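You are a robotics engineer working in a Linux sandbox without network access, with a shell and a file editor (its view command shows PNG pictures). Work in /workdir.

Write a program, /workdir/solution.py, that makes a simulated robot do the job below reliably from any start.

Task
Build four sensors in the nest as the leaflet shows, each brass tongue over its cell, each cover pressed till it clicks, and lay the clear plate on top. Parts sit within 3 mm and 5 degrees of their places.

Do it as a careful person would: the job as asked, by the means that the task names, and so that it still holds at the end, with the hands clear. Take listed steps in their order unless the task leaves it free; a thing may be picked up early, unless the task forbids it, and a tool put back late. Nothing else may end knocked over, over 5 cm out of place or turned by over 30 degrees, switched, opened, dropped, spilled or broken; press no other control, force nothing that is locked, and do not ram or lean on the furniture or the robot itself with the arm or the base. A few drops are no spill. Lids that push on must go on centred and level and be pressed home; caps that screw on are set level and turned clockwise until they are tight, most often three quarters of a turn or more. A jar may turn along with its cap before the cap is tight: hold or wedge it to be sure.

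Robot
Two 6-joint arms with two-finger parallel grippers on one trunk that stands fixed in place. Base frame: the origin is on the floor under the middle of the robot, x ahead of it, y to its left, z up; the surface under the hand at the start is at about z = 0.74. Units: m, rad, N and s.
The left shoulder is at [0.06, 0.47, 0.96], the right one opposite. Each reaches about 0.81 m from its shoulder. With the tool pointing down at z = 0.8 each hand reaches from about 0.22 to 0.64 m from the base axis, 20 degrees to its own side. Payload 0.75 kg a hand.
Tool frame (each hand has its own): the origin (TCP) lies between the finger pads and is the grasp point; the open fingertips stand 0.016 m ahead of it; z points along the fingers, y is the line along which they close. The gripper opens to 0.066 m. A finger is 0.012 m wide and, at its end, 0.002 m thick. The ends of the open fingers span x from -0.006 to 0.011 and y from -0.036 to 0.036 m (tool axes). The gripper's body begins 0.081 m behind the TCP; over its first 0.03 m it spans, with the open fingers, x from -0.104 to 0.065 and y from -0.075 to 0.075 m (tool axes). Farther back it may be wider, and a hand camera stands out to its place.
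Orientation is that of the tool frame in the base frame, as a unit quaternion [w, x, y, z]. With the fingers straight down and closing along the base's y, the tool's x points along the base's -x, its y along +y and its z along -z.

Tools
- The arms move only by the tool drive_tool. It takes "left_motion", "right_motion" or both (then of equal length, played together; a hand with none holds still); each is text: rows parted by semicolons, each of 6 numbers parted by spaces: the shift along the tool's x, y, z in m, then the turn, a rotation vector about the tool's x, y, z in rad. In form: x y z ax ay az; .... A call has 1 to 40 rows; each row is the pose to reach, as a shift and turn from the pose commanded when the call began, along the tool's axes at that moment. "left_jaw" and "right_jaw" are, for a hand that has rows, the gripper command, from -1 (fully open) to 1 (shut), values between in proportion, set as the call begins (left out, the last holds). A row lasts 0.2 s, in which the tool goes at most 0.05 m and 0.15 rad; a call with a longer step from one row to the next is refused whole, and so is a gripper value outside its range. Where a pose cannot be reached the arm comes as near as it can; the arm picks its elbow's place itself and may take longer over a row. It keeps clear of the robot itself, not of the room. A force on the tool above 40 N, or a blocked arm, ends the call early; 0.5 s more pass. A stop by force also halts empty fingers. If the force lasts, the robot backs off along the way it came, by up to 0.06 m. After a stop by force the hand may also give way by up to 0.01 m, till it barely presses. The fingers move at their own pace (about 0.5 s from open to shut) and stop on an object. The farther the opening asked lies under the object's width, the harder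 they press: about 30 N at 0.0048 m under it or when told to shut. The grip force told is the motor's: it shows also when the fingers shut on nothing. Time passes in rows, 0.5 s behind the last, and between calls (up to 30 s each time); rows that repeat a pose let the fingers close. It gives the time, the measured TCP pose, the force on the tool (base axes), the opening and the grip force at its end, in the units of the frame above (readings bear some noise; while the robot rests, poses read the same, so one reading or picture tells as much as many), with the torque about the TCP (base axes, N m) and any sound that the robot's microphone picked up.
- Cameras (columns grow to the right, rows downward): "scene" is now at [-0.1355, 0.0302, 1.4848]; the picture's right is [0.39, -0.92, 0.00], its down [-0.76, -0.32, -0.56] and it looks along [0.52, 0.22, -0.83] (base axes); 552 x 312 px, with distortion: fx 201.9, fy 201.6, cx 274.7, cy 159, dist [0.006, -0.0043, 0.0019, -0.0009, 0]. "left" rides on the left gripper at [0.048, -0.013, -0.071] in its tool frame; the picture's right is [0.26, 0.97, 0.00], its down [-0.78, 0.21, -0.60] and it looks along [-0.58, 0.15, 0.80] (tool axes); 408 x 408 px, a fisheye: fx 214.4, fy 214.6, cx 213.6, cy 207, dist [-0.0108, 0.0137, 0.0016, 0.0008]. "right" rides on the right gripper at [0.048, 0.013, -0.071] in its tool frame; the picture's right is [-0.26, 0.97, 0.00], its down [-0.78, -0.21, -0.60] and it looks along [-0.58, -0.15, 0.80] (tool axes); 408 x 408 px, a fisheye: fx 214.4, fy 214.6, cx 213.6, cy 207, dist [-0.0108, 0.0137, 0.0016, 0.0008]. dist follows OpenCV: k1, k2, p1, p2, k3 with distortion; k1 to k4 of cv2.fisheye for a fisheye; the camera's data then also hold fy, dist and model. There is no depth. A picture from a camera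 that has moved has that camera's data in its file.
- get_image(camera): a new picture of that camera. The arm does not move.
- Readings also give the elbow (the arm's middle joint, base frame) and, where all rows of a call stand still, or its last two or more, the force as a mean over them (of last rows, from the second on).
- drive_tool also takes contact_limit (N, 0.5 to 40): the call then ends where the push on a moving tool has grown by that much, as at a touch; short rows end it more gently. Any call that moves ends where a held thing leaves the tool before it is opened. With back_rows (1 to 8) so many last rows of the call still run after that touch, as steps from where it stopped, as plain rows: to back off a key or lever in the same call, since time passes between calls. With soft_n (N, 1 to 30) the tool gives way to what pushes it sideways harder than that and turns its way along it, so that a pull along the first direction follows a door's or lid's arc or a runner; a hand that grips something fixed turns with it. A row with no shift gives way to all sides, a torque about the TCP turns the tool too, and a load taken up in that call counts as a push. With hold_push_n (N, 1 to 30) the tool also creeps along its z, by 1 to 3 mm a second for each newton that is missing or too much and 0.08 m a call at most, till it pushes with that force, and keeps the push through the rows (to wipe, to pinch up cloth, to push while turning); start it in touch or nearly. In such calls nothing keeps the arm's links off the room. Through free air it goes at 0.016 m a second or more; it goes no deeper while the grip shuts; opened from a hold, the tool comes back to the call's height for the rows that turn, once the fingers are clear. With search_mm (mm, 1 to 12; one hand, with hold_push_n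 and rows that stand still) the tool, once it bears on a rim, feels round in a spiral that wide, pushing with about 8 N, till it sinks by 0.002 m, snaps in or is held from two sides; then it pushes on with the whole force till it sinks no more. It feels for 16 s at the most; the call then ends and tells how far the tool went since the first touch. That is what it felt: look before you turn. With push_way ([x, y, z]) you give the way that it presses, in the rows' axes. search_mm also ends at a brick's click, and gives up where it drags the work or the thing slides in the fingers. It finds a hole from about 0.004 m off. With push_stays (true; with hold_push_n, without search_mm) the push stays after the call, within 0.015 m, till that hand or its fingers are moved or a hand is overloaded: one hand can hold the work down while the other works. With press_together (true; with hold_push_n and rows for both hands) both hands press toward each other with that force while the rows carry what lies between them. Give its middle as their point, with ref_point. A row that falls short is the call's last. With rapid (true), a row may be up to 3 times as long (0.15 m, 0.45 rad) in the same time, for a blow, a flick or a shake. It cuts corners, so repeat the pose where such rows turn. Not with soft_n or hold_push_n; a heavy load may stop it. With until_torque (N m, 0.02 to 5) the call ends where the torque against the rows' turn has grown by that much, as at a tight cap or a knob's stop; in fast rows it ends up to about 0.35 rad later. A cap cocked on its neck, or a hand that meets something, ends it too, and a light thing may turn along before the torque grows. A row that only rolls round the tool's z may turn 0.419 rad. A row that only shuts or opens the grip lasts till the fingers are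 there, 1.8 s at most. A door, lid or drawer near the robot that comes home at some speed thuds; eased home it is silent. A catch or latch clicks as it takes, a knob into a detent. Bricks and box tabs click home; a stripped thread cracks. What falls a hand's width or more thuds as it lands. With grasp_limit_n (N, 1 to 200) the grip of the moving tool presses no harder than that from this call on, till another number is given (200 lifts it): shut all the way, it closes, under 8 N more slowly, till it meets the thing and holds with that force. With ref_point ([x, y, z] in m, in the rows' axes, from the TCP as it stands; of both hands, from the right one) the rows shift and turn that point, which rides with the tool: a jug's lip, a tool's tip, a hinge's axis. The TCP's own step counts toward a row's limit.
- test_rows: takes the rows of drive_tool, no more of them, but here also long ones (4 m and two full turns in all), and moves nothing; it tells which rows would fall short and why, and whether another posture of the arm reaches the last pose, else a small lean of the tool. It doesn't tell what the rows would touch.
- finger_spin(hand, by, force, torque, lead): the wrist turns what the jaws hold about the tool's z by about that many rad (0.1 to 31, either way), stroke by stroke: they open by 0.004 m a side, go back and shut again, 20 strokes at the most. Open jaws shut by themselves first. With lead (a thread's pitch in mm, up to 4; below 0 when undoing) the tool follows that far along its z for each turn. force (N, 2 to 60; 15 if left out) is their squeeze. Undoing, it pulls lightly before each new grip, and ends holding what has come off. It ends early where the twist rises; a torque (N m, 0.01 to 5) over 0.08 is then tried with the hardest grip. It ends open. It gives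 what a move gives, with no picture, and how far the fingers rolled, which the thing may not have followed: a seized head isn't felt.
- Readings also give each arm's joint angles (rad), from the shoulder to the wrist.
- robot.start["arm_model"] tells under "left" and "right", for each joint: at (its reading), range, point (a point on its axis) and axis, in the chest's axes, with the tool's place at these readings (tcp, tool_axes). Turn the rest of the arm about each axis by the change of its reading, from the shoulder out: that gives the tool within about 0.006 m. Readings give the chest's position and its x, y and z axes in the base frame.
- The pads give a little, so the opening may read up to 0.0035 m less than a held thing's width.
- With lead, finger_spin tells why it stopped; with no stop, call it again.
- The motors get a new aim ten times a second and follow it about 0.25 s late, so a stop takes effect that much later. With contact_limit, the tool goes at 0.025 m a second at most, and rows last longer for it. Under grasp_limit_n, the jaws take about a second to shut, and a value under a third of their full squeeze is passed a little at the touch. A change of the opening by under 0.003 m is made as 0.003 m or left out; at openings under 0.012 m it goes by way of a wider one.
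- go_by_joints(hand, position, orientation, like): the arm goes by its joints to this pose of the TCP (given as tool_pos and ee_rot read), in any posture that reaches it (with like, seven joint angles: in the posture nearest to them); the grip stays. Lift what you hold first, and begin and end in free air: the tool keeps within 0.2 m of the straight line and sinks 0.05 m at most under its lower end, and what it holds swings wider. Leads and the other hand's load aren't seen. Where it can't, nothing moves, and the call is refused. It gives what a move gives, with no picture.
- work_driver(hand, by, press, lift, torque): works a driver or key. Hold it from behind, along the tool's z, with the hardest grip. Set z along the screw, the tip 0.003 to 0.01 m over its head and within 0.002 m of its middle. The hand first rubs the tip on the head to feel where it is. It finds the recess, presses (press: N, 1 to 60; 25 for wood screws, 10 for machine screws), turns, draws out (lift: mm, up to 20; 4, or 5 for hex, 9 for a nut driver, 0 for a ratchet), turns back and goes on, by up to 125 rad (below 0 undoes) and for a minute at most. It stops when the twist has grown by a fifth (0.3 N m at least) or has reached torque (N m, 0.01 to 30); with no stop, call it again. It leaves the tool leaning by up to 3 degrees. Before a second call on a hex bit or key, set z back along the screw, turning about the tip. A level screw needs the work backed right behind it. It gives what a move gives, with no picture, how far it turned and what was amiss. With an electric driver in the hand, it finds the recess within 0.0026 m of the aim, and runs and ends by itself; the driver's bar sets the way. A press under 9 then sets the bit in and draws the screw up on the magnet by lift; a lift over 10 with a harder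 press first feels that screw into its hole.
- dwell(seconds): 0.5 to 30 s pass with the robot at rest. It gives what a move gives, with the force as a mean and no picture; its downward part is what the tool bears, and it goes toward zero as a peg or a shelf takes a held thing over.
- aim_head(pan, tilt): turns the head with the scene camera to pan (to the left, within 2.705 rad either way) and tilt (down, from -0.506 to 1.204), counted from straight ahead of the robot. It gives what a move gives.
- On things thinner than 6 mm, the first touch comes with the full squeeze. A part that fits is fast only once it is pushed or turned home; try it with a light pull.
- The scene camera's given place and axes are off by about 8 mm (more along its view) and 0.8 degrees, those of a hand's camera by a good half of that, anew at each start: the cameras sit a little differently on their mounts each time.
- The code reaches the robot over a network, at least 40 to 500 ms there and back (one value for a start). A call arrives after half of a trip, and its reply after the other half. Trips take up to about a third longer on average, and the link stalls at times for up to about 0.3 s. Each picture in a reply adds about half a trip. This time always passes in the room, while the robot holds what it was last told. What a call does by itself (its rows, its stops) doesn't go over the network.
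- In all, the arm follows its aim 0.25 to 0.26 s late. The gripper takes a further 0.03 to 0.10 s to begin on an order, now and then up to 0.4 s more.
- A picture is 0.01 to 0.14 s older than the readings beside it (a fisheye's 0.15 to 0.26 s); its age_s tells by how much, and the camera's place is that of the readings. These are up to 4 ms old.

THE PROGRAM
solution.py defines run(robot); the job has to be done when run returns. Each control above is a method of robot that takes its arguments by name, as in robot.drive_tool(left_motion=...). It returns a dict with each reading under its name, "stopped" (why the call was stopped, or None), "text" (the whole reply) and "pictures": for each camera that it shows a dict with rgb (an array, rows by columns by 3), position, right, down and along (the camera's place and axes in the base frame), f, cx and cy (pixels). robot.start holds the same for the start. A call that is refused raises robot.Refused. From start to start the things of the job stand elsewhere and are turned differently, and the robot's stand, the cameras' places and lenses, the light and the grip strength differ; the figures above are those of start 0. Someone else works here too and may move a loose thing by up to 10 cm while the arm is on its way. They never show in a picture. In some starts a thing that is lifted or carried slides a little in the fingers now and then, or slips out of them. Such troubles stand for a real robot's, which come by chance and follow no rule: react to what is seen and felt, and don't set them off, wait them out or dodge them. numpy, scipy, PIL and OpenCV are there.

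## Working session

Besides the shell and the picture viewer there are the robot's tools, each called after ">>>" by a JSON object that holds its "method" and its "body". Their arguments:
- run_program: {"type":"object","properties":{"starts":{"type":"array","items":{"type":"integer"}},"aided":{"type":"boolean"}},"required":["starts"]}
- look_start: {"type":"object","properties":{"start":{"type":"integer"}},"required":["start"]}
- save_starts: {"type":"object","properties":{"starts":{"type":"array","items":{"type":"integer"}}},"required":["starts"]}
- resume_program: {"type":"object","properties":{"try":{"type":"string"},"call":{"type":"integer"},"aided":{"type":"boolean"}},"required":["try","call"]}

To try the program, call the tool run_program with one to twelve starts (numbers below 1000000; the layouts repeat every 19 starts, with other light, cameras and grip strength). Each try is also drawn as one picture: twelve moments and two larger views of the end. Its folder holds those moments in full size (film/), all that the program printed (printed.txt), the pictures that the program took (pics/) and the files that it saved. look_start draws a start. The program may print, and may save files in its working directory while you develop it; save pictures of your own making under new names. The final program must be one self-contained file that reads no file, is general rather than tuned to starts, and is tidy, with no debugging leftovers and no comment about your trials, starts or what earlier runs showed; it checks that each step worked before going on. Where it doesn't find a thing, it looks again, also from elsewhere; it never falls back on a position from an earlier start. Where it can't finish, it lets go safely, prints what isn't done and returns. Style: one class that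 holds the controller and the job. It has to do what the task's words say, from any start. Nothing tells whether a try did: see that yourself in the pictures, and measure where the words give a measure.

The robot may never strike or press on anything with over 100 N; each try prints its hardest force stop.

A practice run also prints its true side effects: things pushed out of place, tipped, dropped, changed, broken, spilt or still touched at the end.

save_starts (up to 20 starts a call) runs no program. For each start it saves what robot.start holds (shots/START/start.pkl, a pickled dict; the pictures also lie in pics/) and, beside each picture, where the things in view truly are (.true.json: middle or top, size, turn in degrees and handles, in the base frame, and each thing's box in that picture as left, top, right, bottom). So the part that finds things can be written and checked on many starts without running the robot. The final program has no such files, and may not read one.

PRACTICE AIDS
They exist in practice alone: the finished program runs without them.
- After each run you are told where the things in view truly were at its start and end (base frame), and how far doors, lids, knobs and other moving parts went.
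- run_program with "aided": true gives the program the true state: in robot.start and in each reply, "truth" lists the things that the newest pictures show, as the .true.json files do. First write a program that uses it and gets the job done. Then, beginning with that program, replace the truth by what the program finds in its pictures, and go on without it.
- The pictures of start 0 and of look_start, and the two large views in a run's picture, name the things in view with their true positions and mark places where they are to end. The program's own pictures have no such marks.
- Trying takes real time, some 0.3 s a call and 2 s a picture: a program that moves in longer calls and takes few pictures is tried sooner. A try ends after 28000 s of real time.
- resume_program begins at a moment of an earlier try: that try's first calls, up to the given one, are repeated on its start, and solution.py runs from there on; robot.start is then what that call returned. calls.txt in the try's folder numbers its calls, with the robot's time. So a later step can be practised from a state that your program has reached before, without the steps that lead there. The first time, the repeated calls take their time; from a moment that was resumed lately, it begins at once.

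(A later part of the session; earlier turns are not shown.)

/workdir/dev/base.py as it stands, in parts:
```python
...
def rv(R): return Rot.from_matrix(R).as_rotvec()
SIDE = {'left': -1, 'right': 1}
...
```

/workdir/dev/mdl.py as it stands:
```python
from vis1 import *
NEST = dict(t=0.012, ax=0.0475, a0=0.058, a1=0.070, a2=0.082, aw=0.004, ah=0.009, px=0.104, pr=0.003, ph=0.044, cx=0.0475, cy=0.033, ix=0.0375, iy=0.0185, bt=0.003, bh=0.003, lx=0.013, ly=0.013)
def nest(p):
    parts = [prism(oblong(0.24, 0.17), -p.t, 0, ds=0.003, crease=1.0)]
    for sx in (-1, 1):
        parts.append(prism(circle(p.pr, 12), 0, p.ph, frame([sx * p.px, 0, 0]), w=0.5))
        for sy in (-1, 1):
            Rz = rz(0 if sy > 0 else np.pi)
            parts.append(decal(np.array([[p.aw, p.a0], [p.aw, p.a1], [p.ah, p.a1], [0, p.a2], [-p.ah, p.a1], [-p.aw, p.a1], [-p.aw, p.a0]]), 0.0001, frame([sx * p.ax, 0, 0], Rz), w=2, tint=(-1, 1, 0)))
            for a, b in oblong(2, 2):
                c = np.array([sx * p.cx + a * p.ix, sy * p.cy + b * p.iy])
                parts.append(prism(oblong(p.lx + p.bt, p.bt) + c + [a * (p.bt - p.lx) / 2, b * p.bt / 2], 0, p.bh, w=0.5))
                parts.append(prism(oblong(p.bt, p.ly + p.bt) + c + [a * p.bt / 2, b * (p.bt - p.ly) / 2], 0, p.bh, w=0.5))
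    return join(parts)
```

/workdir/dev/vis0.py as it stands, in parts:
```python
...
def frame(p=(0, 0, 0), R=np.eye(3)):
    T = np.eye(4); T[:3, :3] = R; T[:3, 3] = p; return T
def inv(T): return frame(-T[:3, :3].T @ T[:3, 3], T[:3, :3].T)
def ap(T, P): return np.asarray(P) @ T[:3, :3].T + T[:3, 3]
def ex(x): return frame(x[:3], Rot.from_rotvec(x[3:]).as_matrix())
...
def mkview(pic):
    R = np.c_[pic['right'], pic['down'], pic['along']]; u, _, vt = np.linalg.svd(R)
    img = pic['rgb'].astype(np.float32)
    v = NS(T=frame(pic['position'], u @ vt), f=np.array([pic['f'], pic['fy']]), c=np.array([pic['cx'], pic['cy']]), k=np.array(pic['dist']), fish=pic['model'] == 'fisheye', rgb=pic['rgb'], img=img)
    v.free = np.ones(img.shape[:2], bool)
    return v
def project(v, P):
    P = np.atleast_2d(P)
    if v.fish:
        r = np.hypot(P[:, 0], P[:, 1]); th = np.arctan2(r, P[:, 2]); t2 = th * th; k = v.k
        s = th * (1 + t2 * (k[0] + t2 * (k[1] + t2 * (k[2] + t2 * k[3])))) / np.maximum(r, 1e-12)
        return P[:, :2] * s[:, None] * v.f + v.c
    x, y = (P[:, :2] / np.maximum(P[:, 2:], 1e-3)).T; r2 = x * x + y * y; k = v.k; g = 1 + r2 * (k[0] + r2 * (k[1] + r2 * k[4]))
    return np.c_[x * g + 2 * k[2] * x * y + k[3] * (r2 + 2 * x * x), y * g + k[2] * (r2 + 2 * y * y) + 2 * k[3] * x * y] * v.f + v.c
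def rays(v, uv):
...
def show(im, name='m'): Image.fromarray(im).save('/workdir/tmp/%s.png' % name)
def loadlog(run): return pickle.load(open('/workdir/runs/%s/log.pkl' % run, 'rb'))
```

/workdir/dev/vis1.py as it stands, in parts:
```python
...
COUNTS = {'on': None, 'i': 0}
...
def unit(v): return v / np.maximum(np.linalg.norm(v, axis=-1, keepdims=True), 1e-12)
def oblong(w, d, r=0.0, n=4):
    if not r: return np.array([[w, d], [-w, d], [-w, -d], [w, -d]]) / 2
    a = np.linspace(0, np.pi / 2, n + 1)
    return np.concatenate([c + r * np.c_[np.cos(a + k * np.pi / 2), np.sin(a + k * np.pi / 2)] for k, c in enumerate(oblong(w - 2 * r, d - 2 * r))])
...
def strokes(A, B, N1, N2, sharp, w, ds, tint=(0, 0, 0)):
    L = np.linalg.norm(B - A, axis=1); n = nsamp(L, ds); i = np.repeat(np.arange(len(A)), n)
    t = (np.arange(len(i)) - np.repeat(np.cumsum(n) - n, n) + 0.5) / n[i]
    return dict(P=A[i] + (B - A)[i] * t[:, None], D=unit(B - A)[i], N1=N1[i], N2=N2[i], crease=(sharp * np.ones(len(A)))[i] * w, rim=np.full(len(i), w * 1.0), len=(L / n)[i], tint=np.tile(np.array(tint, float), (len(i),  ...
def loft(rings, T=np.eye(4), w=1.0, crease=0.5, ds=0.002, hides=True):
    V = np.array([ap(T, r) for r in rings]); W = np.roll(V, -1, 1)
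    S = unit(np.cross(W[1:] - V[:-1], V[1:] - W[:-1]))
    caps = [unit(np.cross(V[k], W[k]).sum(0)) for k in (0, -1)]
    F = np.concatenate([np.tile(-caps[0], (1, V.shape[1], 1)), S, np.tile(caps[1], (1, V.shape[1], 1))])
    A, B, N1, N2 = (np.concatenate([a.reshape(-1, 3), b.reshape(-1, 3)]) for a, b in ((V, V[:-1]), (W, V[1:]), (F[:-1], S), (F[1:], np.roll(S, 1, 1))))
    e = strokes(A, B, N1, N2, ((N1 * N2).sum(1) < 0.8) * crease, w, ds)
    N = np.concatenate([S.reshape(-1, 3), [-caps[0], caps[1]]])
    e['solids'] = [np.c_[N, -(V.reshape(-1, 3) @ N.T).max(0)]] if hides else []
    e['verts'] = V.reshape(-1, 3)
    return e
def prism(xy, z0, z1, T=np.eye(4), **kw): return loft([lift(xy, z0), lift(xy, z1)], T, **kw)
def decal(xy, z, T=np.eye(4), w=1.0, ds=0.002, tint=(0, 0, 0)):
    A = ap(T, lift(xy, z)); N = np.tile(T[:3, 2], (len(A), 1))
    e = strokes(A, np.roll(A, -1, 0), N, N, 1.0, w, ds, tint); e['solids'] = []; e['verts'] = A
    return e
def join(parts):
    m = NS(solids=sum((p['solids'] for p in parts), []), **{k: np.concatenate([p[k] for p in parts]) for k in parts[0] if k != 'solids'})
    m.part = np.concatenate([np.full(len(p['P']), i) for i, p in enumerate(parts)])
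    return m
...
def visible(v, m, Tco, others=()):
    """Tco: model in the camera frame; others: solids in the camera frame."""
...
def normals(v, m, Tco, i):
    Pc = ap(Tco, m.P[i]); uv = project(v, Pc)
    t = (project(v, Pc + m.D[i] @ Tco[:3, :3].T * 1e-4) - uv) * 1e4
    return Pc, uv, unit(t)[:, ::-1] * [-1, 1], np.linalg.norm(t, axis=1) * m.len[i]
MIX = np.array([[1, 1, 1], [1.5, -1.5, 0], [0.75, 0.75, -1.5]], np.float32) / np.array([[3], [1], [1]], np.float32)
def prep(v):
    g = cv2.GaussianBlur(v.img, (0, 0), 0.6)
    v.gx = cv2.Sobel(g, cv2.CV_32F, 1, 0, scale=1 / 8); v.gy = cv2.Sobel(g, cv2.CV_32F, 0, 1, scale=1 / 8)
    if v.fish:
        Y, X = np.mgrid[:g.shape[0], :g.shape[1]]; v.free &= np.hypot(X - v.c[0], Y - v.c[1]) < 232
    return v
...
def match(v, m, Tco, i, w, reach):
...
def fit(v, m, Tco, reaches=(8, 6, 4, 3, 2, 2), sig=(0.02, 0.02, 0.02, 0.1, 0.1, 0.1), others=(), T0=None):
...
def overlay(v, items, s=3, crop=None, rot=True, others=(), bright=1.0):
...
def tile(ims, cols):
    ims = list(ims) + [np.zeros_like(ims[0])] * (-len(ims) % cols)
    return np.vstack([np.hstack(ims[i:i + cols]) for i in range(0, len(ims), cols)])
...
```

View /workdir/tmp/m.png

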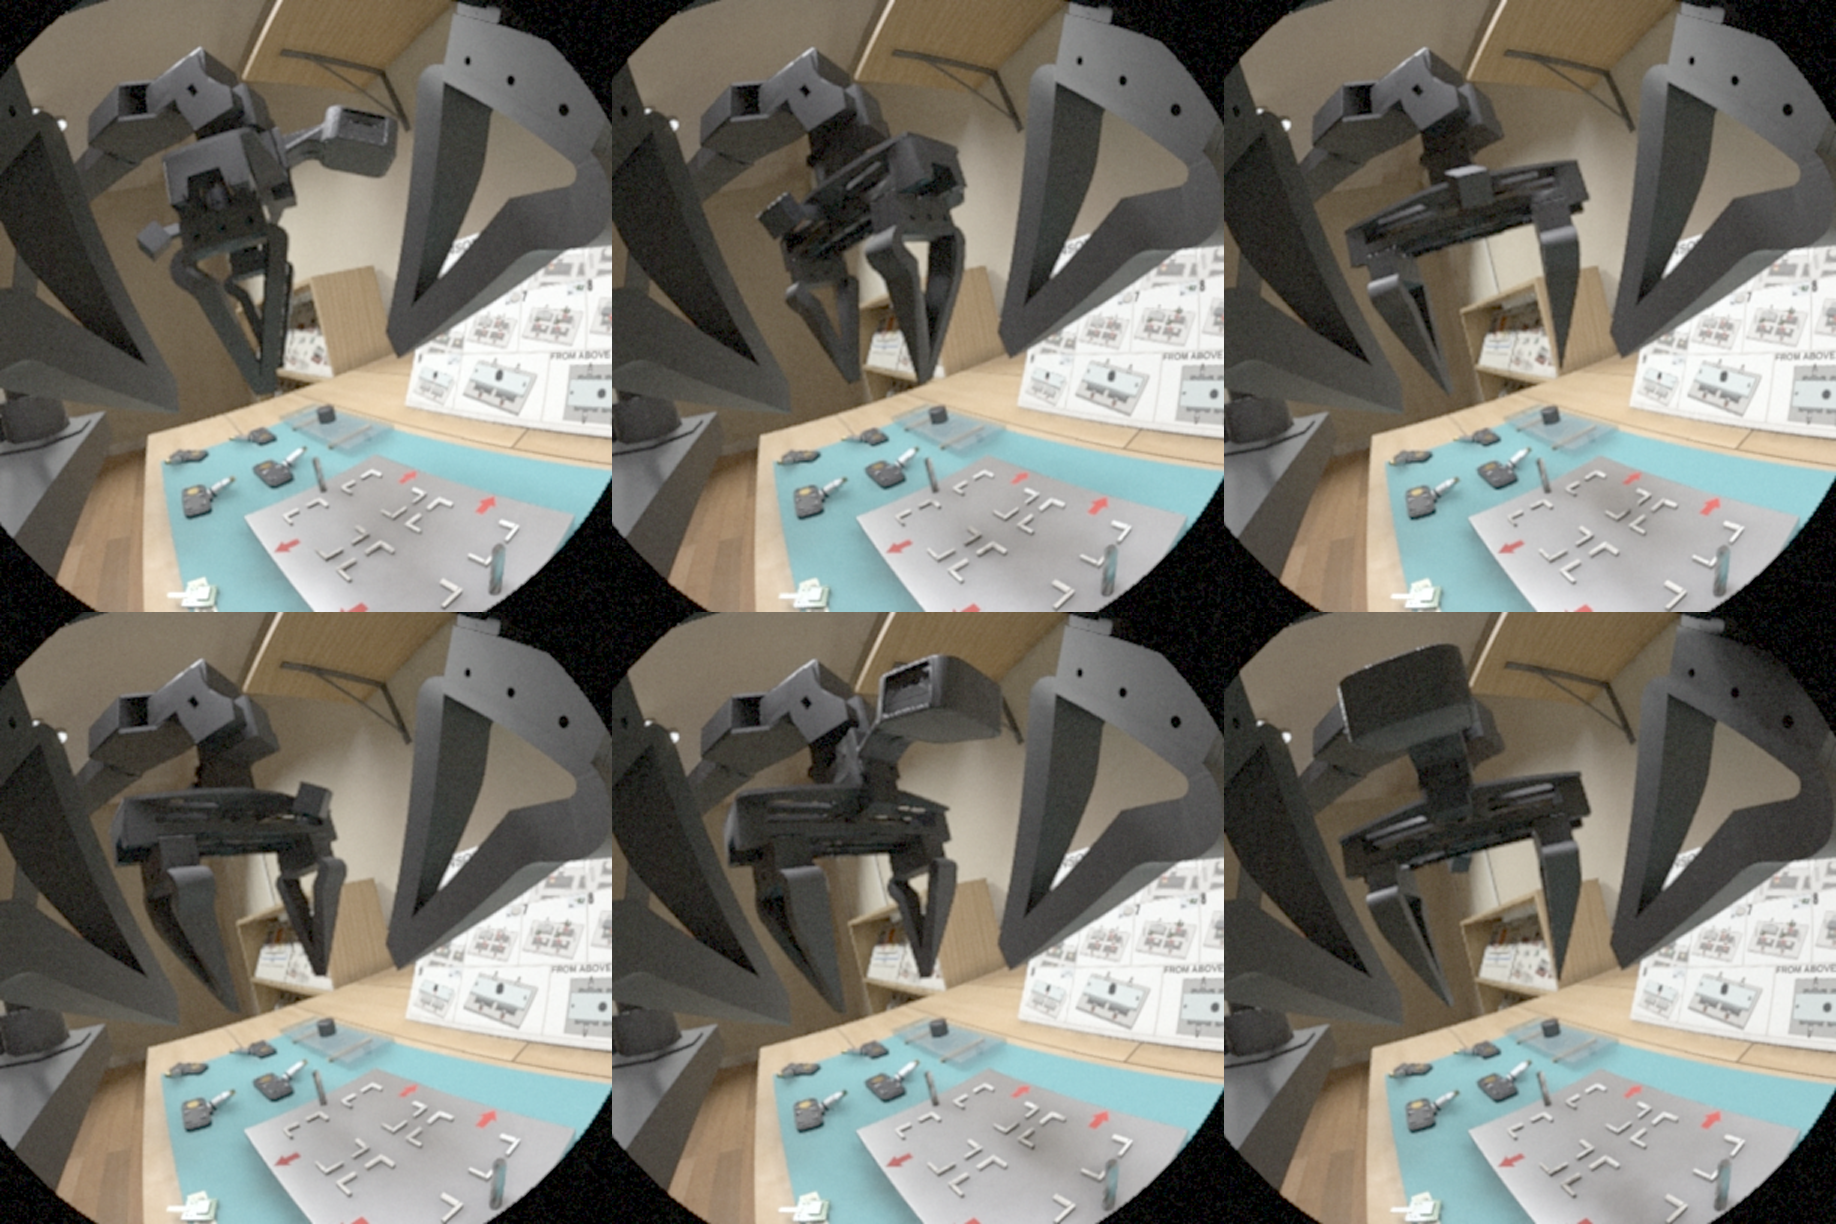

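View /workdir/tmp/m2.png

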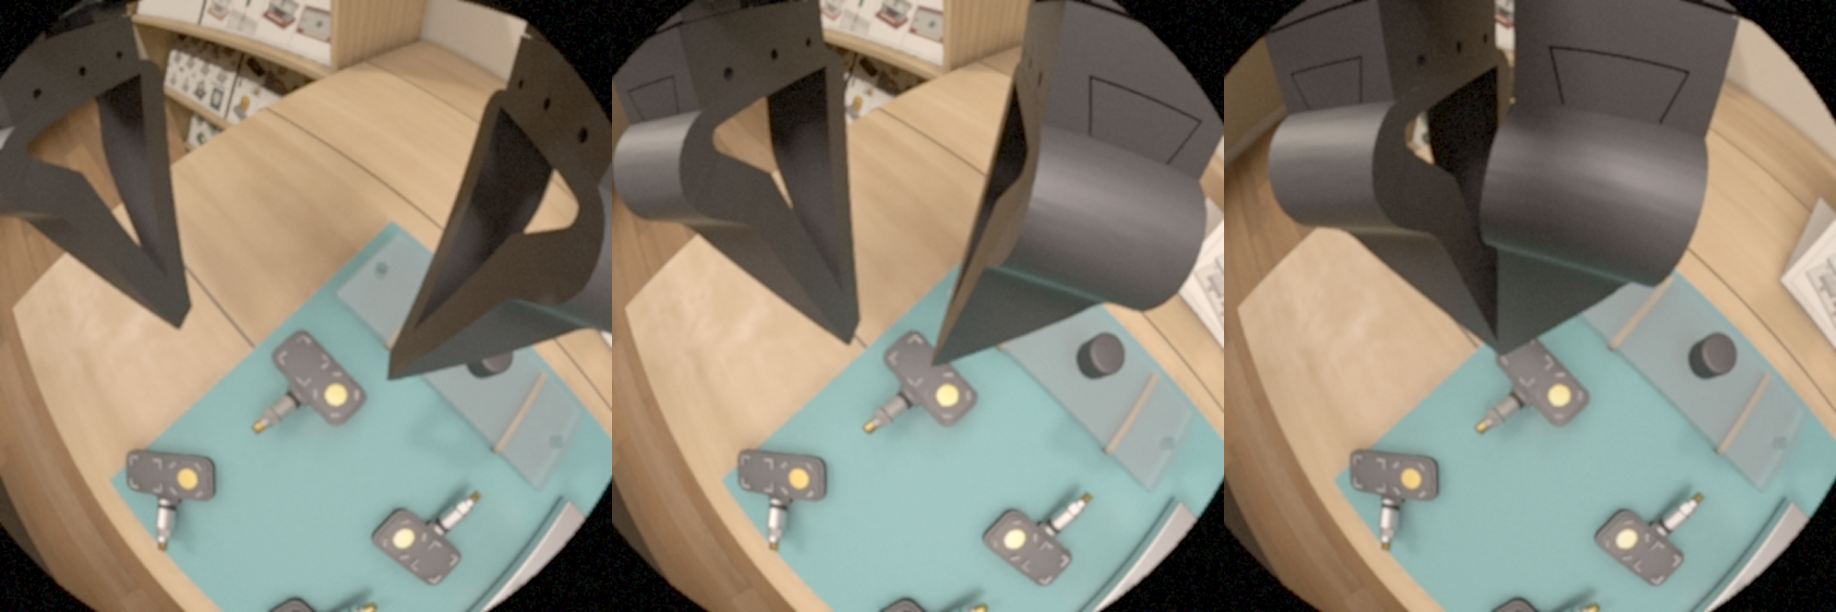

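```bash
cd /workdir/dev; cat >> vis1.py <<'EOF'
def gfit(items_fn, par, free, reaches=(4, 3, 2, 2), sig=None, quiet=False):
    """items_fn(par) -> [(view, model, Tco, others)]; numeric fit of any named parameters"""
    par = dict(par); p0 = np.array([par[k] for k in free]); W = np.array([1 / (sig or {}).get(k, 0.005) ** 2 for k in free])
    for reach in reaches:
        COUNTS.update(on=[], i=0); items = items_fn(par); M = []
        for v, m, T, o in items:
            i, w = visible(v, m, T, o); M.append((i,) + match(v, m, T, i, w, reach))
        J = []
        for k in free:
            COUNTS['i'] = 0; it = items_fn({**par, k: par[k] + 1e-5})
            J.append(np.concatenate([((project(v, ap(T, m.P[a[0]])) - a[2]) * a[3]).sum(1) * 1e5 for (v, m, T, o), a in zip(it, M)]))
        COUNTS['on'] = None
        J = np.array(J).T; off = np.concatenate([a[4] for a in M]); w = np.concatenate([a[5] * a[6] for a in M]); x = np.zeros(len(free)); x0 = np.array([par[k] for k in free]) - p0
        for k in range(6):
            res = off - J @ x; ww = w / (1 + (res / max(0.5, reach / (1.5 + k))) ** 2) ** 2 * 4
            A = J.T @ (J * ww[:, None]) + np.diag(W); x = np.linalg.solve(A, J.T @ (ww * off) - W * x0)
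        for j, k in enumerate(free): par[k] += x[j]
    sd = np.sqrt(np.diag(np.linalg.inv(A)))
    if not quiet: print('rms %.3f' % np.sqrt((ww * res ** 2).sum() / ww.sum()), ' '.join('%s=%.2f(%.2f)' % (k, par[k] * 1e3, sd[j] * 1e3) for j, k in enumerate(free)))
    return par
def mount(h):
    s = SIDE[h]; R = np.array([[-0.2566 * s, 0.9665, 0], [-0.7752, -0.2058 * s, -0.5973], [-0.5773, -0.1533 * s, 0.8020]]).T
    u, _, vt = np.linalg.svd(R); return frame([0.048, 0.013 * s, -0.071], u @ vt)
EOF
python3 - <<'EOF'
from vis1 import *
L=loadlog('005_start0'); v=mkview(L[0]['pic']); M=mount('left')
def ray(x,y,g,side):
    r=M[:3,:3]@rays(v,[407-((x+.5)/1.5-.5),407-((y+.5)/1.5-.5)])[0]; return M[:3,3]+[-0.0015,-0.0015,0]-[0,side*g/2,0],r
def tri(*rs):
    A=sum(np.eye(3)-np.outer(v,v) for o,v in rs); b=sum((np.eye(3)-np.outer(v,v))@o for o,v in rs); return np.linalg.solve(A,b)*1e3
print('L tip near',tri(ray(180,328,.0659,1),ray(239,345,.0248,1)))
print('L tip far',tri(ray(190,305,.0659,1),ray(247,320,.0248,1)))
print('R tip near',tri(ray(389,379,.0659,-1),ray(322,364,.0248,-1)))
print('L far top',tri(ray(162,75,.0659,1),ray(236,65,.0248,1)))
print('R outer junction',tri(ray(1110-612,305,.0248,-1),ray(1632-1224,281,0,-1)))
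print('R inner junction',tri(ray(985-612,267,.0248,-1),ray(1490-1224,245,0,-1)))
print('R bump outer top',tri(ray(1196-612,178,.0248,-1),ray(1704-1224,140,0,-1)))
print('R bump inner top',tri(ray(1030-612,128,.0248,-1),ray(1514-1224,108,0,-1)))
print('R block outer top',tri(ray(1201-612,122,.0248,-1),ray(1689-1224,72,0,-1)))
print('L outer junction',tri(ray(697-612,235,.0248,1),ray(1325-1224,228,0,1)))
print('L bump outer',tri(ray(630-612,122,.0248,1),ray(1283-1224,115,0,1)))
EOF
```

```text
L tip near [ 5.9373 -0.2655 12.9575]
L tip far [-3.1976  0.3201 12.9194]
R tip near [ 5.0381 -0.6954 14.8799]
L far top [-24.86     4.702  -55.3592]
R outer junction [ 20.6105 -21.8525 -43.4644]
R inner junction [ 21.2259  -4.8767 -45.4202]
R bump outer top [ 17.5703 -24.5548 -61.3078]
R bump inner top [ 16.2523  -6.4345 -60.206 ]
R block outer top [ 18.588  -21.2847 -67.0772]
L outer junction [-19.4256  80.65     2.3728]
L bump outer [ 15.3414  28.4304 -60.9657]
```

```bash
cd /workdir/dev; cat >> mdl.py <<'EOF'
FING = dict(xa0=-0.003, xb0=0.006, yi0=0.0, yo0=0.001, xa1=-0.022, xb1=0.021, yi1=0.002, yo1=0.022, ya1=0.002, z1=-0.044)
def fingers(p, gap):
    parts = []
    for s in (1, -1):
        g = gap / 2
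        rings = [np.array([[xb, s * (g + yo), z], [xa, s * (g + yo), z], [xa, s * (g + ya), z], [xb, s * (g + yi), z]])[::s] for xa, xb, yi, ya, yo, z in
                 ((p.xa1, p.xb1, p.yi1, p.ya1, p.yo1, p.z1), (p.xa0, p.xb0, p.yi0, p.yi0, p.yo0, 0.016))]
        f = loft(rings, crease=0.0); f['rim'] = f['rim'] * (f['P'][:, 2] > p.z1 + 0.004)
        parts.append(f)
        parts.append(prism(oblong(0.052, 0.028) + [-0.001, s * (g + 0.013)], -0.09, p.z1 - 0.001, w=0.0))
    return join(parts)
EOF
cat > t3.py <<'EOF'
from mdl import *
L=loadlog('005_start0')[:24]; V=[prep(mkview(l['pic'])) for l in L]
par=dict(FING); sig={}
for h in SIDE:
    for k in range(6): par[h[0]+str(k)]=0.0; sig[h[0]+str(k)]=0.003 if k<3 else 0.005
par.update(l0=-0.0015,l1=-0.0015,l2=0.001,r0=0.0005,r1=-0.002,r2=0.0)
def items(par):
    p=NS(**par); cache={}
    out=[]
    for l,v in zip(L,V):
        h=l['cam']; g=l['last'][h+'_finger_gap']; M=mount(h); E=ex(np.array([par[h[0]+str(k)] for k in range(6)]))
        M=frame(M[:3,3]+E[:3,3],E[:3,:3]@M[:3,:3])
        if g not in cache: cache[g]=fingers(p,g)
        out.append((v,cache[g],inv(M),()))
    return out
par=gfit(items,par,[k for k in par if k!='z1'],(12,10,8,6,4,3,2,2),sig)
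it=items(par)
show(tile([overlay(it[i][0],[it[i][1:3]],2,((213,230),150),bright=1.8) for i in (0,3,5,12,15,19)],3))
EOF
time python3 t3.py
```

```text
rms 0.173 xa0=-0.69(1.63) xb0=8.88(1.63) yi0=0.17(0.03) yo0=1.92(0.12) xa1=-22.93(1.63) xb1=19.95(1.62) yi1=5.10(0.08) yo1=27.93(0.20) ya1=5.91(0.08) l0=0.91(1.62) l1=-2.32(0.09) l2=1.00(0.23) l3=-3.71(0.94) l4=11.70(3.65) l5=-1.64(0.65) r0=-3.08(1.62) r1=-3.42(0.12) r2=9.47(0.25) r3=4.87(1.27) r4=-10.60(3.67) r5=-12.71(1.34)
real	0m4.405s
user	0m4.985s
sys	0m0.379s
```

View /workdir/tmp/m.png

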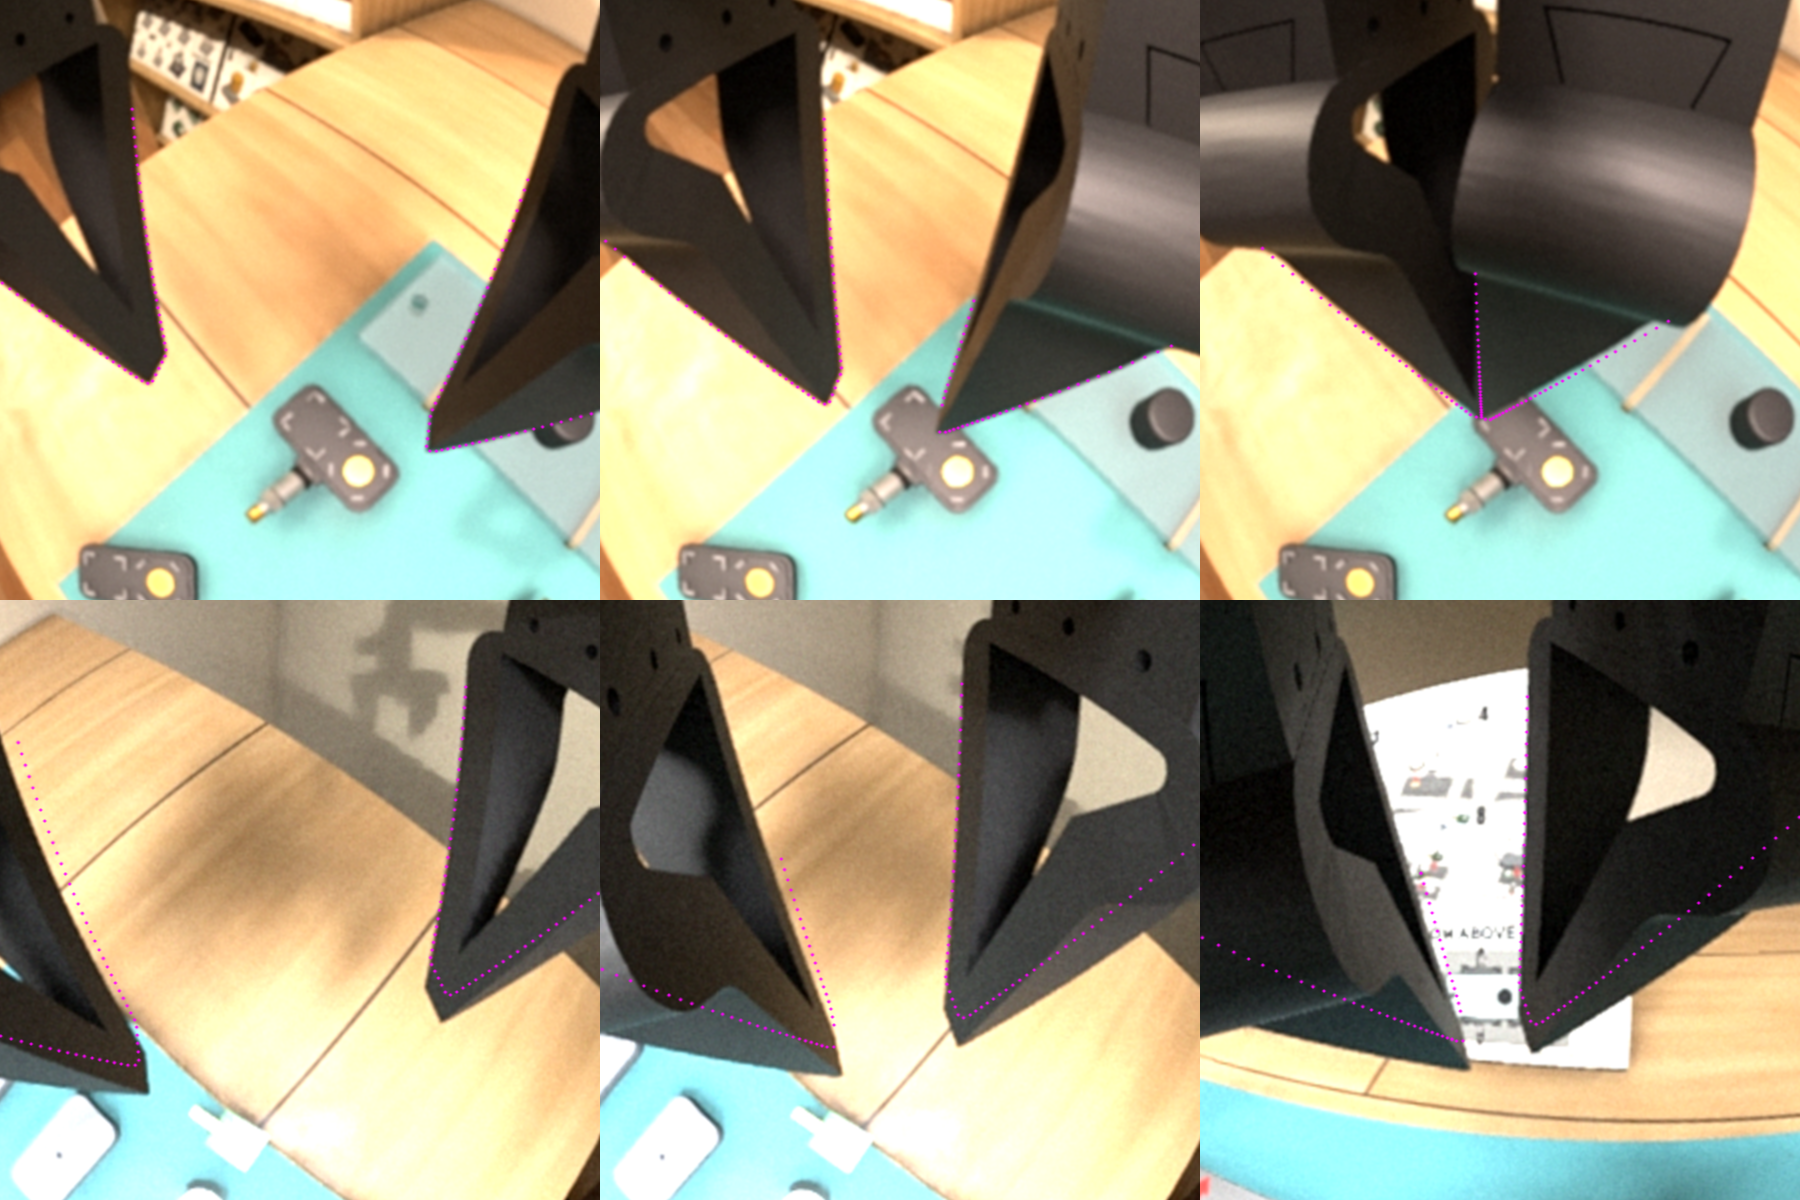

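```bash
cd /workdir/dev; python3 - <<'EOF'
s=open('vis1.py').read()
s=s.replace("N1=N1[i], N2=N2[i], crease","N1=N1[i], N2=N2[i], O=unit(N1 + N2)[i], crease")
s=s.replace("e['solids'] = []; e['verts'] = A","e['solids'] = []; e['verts'] = A; e['O'] = np.cross(e['D'], T[:3, 2])")
s=s.replace("hides=True):","hides=True, tint=(0, 0, 0)):").replace("* crease, w, ds)","* crease, w, ds, tint)")
s=s.replace("""    return Pc, uv, unit(t)[:, ::-1] * [-1, 1], np""","""    n = unit(t)[:, ::-1] * [-1, 1]
    n *= np.where(((project(v, Pc + m.O[i] @ Tco[:3, :3].T * 1e-4) - uv) * n).sum(1) < 0, -1, 1)[:, None]
    return Pc, uv, n, np""")
s+='''
def search(v, m, Tco, steps, blur=1.5, keep=3, others=(), most=160):
    """best of the poses Tco @ step, by edge strength under the model's outline"""
    i, w = visible(v, m, Tco, others)
    if len(i) < 6: return [Tco]
    w = w * np.minimum(normals(v, m, Tco, i)[3], 4)
    pick = np.searchsorted(np.cumsum(w), (np.arange(most) + 0.5) / most * w.sum()); i = i[pick]
    n = normals(v, m, Tco, i)[2].astype(np.float32); C = Tco @ steps
    uv = project(v, (np.einsum('kab,nb->kna', C[:, :3, :3], m.P[i]) + C[:, None, :3, 3]).reshape(-1, 3)).reshape(len(C), -1, 2).astype(np.float32)
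    gx, gy = (cv2.remap(cv2.GaussianBlur(g, (0, 0), blur) * v.free[..., None], uv[..., 0], uv[..., 1], cv2.INTER_LINEAR) for g in (v.gx, v.gy))
    d = gx * n[:, :1] + gy * n[:, 1:]; tint = m.tint[i]
    e = np.where(tint.any(1), np.maximum((d * tint).sum(2), 0), np.linalg.norm(d @ MIX.T, axis=2))
    score = (e / (e + 6)).mean(1); out = []
    for _ in range(keep):
        k = score.argmax(); out.append(C[k]); score[np.abs(uv - uv[k]).mean((1, 2)) < blur] = -1
    return out
def shifts(*axes):
    X = np.stack(np.meshgrid(*[np.arange(-round(a / s), round(a / s) + 1) * s if a else [0.0] for a, s in axes]), -1).reshape(-1, 6)
    T = np.tile(np.eye(4), (len(X), 1, 1)); T[:, :3, 3] = X[:, :3]; T[:, :3, :3] = Rot.from_rotvec(X[:, 3:]).as_matrix(); return T
NO = (0, 1)
'''
open('vis1.py','w').write(s)
s=open('mdl.py').read()
s=s.replace("FING = dict(xa0=-0.003, xb0=0.006, yi0=0.0, yo0=0.001, xa1=-0.022, xb1=0.021, yi1=0.002, yo1=0.022, ya1=0.002,","FING = dict(xa0=-0.0007, xb0=0.0089, yi0=0.0002, yo0=0.0019, xa1=-0.0229, xb1=0.020, yi1=0.0051, yo1=0.0279, ya1=0.0059,")
s=s.replace("f = loft(rings, crease=0.0);","f = loft(rings, crease=0.0, tint=(0.33, 0.33, 0.33));")
s=s.replace("[-0.001, s * (g + 0.013)]","[-0.001, s * (g + 0.0175)]")
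open('mdl.py','w').write(s)
EOF
cat > t3.py <<'EOF'
from mdl import *
L=[l for l in loadlog('005_start0')[:24] if l['last'][l['cam']+'_finger_gap']>0.01]
D=[(l['cam'][0]+'0_',l['cam'],l['last'][l['cam']+'_finger_gap'],prep(mkview(l['pic']))) for l in L]
for s in range(1,19):
    d=pickle.load(open(f'/workdir/shots/{s}/start.pkl','rb'))
    for h in SIDE: D.append((h[0]+str(s)+'_',h,0.066,prep(mkview(d['pictures'][h]))))
par=dict(FING); sig={}; m=fingers(NS(**par),0.066); S=shifts((.012,.0015),(.012,.0015),(.009,.003),NO,NO,NO)
for key,h,g,v in D:
    if key+'0' in par: continue
    T0=inv(mount(h))
    r=max((fit(v,m,T,(5,4,3,2,2),[.005]*3+[.008]*3,T0=T0) for T in search(v,m,T0,S)),key=lambda r:r.score)
    M=inv(r.T); x=np.r_[M[:3,3]-mount(h)[:3,3],rv(M[:3,:3]@T0[:3,:3])]
    for k in range(6): par[key+str(k)]=x[k]; sig[key+str(k)]=0.003 if k<3 else 0.005
def items(par):
    p=NS(**par); cache={}; out=[]
    for key,h,g,v in D:
        M=mount(h); E=ex(np.array([par[key+str(k)] for k in range(6)]))
        if g not in cache: cache[g]=fingers(p,g)
        out.append((v,cache[g],inv(frame(M[:3,3]+E[:3,3],E[:3,:3]@M[:3,:3])),()))
    return out
par=gfit(items,par,[k for k in par if k!='z1'],(3,2,2),sig,quiet=True)
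print({k:round(par[k],5) for k in FING})
for h in 'lr':
    X=np.array([[par[f'{h}{s}_{k}'] for k in range(6)] for s in range(19)])*1e3; print(h,'s0',X[0],'\n mean',X.mean(0),'\n sd',X.std(0),'\n max',abs(X).max(0))
print([round(fit(v,m,T,(1.5,)).score,2) for v,m,T,o in items(par)])
EOF
time python3 t3.py
```

```text
{'xa0': np.float64(-0.00067), 'xb0': np.float64(0.00912), 'yi0': np.float64(8e-05), 'yo0': np.float64(0.00189), 'xa1': np.float64(-0.02325), 'xb1': np.float64(0.02012), 'yi1': np.float64(0.0065), 'yo1': np.float64(0.02826), 'ya1': np.float64(0.00606), 'z1': -0.044}
l s0 [ 1.0144 -2.432   1.6098 -4.9241 10.5284 -2.3417] 
 mean [ 0.6739  0.5437 -2.8369 -2.37   13.6039 -1.8484] 
 sd [2.766  3.2389 5.4185 3.6996 3.7781 4.4602] 
 max [ 5.1166  8.0022 11.0915  8.2678 18.2044 10.5301]
r s0 [-7.4205 -3.8234  1.5717  0.7602  3.4067  0.5719] 
 mean [-0.727  -0.8858  0.4283 -1.3162 12.8795  0.9805] 
 sd [4.8159 2.7097 5.0983 4.9351 4.5364 3.9771] 
 max [ 9.5727  5.6905  9.2316 11.3216 23.1605  9.1509]
[np.float64(0.73), np.float64(0.74), np.float64(0.75), np.float64(0.73), np.float64(0.73), np.float64(0.73), np.float64(0.73), np.float64(0.74), np.float64(0.71), np.float64(0.77), np.float64(0.71), np.float64(0.73), np.float64(0.76), np.float64(0.77), np.float64(0.76), np.float64(0.77), np.float64(0.8), np.float64(0.82), np.float64(0.82), np.float64(0.79), np.float64(0.83), np.float64(0.86), np.float64(0.84), np.float64(0.82), np.float64(0.84), np.float64(0.82), np.float64(0.86), np.float64(0.82), np.float64(0.84), np.float64(0.8), np.float64(0.83), np.float64(0.82), np.float64(0.78), np.float64(0.83), np.float64(0.83), np.float64(0.84), np.float64(0.83), np.float64(0.78), np.float64(0.84), np.float64(0.83), np.float64(0.75), np.float64(0.82), np.float64(0.84), np.float64(0.84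), np.float64(0.83), np.float64(0.84), np.float64(0.79), np.float64(0.85), np.float64(0.78), np.float64(0.8), np.float64(0.8), np.float64(0.8), np.float64(0.85), np.float64(0.85), np.float64(0.84), np.float64(0.85)]
real	0m13.835s
user	0m13.675s
sys	0m0.882s
```

```bash
cd /workdir/dev; python3 - <<'EOF'
s=open('mdl.py').read()
s=s.replace("ya1=0.0059,","ya1=0.0059, sl=0.0, ya0=0.0001,")
s=s.replace("[xa, s * (g + yo), z], [xa, s * (g + ya), z]","[xa, s * (g + yo), z + d], [xa, s * (g + ya), z + d]").replace("for xa, xb, yi, ya, yo, z in","for xa, xb, yi, ya, yo, z, d in").replace("p.yo1, p.z1), (p.xa0, p.xb0, p.yi0, p.yi0, p.yo0, 0.016))","p.yo1, p.z1, 0), (p.xa0, p.xb0, p.yi0, p.ya0, p.yo0, 0.016, p.sl))")
open('mdl.py','w').write(s)
s=open('t3.py').read()
s=s.replace("0.003 if k<3 else 0.005","0.004 if k<3 else 0.005").replace("round(par[k],5)","round(float(par[k]),5)").replace("(3,2,2),sig","(3,2,2,2),sig")
s=s[:s.index("print([round(fit")]+"""
it=items(par)
for j in (0,3,10,13):
    v,m,T,o=it[j]; r=fit(v,m,T,(1.5,),[1e-6]*6); print(j,np.round(r.res[r.hit>.2][::4],1))
"""
open('t3.py','w').write(s)
EOF
python3 t3.py
```

```text
{'xa0': -0.00065, 'xb0': 0.00887, 'yi0': 0.00032, 'yo0': 0.00188, 'xa1': -0.02315, 'xb1': 0.02006, 'yi1': 0.00619, 'yo1': 0.02782, 'ya1': 0.00604, 'sl': -0.00057, 'ya0': 2e-05, 'z1': -0.044}
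l s0 [ 0.9737 -2.3219  1.1727 -4.0808 10.011  -1.722 ] 
 mean [ 0.6494  0.5527 -3.3076 -2.3154 12.936  -1.8156] 
 sd [2.7688 3.2315 5.4135 3.5711 3.7015 4.4867] 
 max [ 5.084   7.9688 11.5313  7.6956 17.7582 10.303 ]
r s0 [-7.4467 -3.877   1.0898  0.3346  2.7098  0.2722] 
 mean [-0.7496 -0.8853 -0.0486 -1.3667 12.1364  1.04  ] 
 sd [4.8065 2.7172 5.0942 4.9552 4.6374 3.9684] 
 max [ 9.5833  5.6588  9.7084 11.1479 22.6526  9.2172]
0 [ 0.2  0.1  0.   0.2  0.1 -0.  -0.   0.   0.   0.2  0.2 -0.1  0.  -0.1  0.  -0.1  0.   0.3 -0.   0.   0.1 -0.1 -0.2 -0.2  0.1  0.   0.1  0.   0.   0.2]
3 [-0.   0.   0.1  0.1  0.1  0.1  0.   0.  -0.1 -0.1 -0.1 -0.2 -0.2 -0.2 -0.1 -0.1 -0.2 -0.7 -0.2 -0.   0.4  0.4  0.1  0.3  0.1  0.   0.1]
10 [-0.1  0.1  0.1 -0.2  0.1  0.2  0.1 -0.   0.   0.1  0.  -0.  -0.1 -0.2 -0.2 -0.1  0.   0.   0.  -0.2 -0.1  0.1 -0.   0.2  0.1  0.1  0.1 -0.1]
13 [-0.   0.   0.3  0.3  0.   0.1  0.1 -0.  -0.2 -0.1 -0.2 -0.1 -0.1 -0.2 -0.2 -0.3 -0.2 -0.1 -0.1 -0.2 -0.   0.   0.1 -0.1 -0.   0.  -0.1]
```

```bash
cd /workdir/dev; sed -i 's/0.004 if k<3 else 0.005/0.004 if k<3 else 0.0012/' t3.py; python3 t3.py | head -9; python3 - <<'EOF'
from vis1 import *
L=loadlog('005_start0')
def g(im): return (255*(im/255.)**0.7).astype(np.uint8)
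def cr(i,c=(205,185),r=100,s=3): return cv2.resize(g(np.ascontiguousarray(L[i]['pic']['rgb'][c[1]-r:c[1]+r,c[0]-r:c[0]+r][::-1,::-1])),None,fx=s,fy=s,interpolation=cv2.INTER_CUBIC)
show(tile([cr(i) for i in (56,57,58,59,61,62)],3))
show(tile([cr(i,(213,190),70,3.2) for i in (29,31,32,34,38,40,41,43,47,49,50,53)],4),'m2')
EOF
```

```text
{'xa0': -0.00072, 'xb0': 0.00883, 'yi0': 0.00035, 'yo0': 0.0019, 'xa1': -0.02303, 'xb1': 0.02004, 'yi1': 0.00613, 'yo1': 0.02776, 'ya1': 0.00598, 'sl': -0.00054, 'ya0': 5e-05, 'z1': -0.044}
l s0 [ 0.9981 -2.2498  1.0886 -3.3698  9.6649 -1.2184] 
 mean [ 0.6518  0.6555 -3.3971 -1.3646 12.9123 -1.2912] 
 sd [2.7664 3.2145 5.4148 3.4264 3.6064 4.2952] 
 max [ 5.0604  7.9909 11.6208  6.8716 17.5086  9.5163]
r s0 [-7.4489 -3.8988  1.0158  0.0456  2.5959  0.1538] 
 mean [-0.7523 -0.9695 -0.136  -2.1726 12.1657  0.5981] 
 sd [4.8064 2.7014 5.0902 4.6612 4.5816 3.8991] 
 max [ 9.5904  5.8102  9.7819 11.677  22.6241  8.4554]
```

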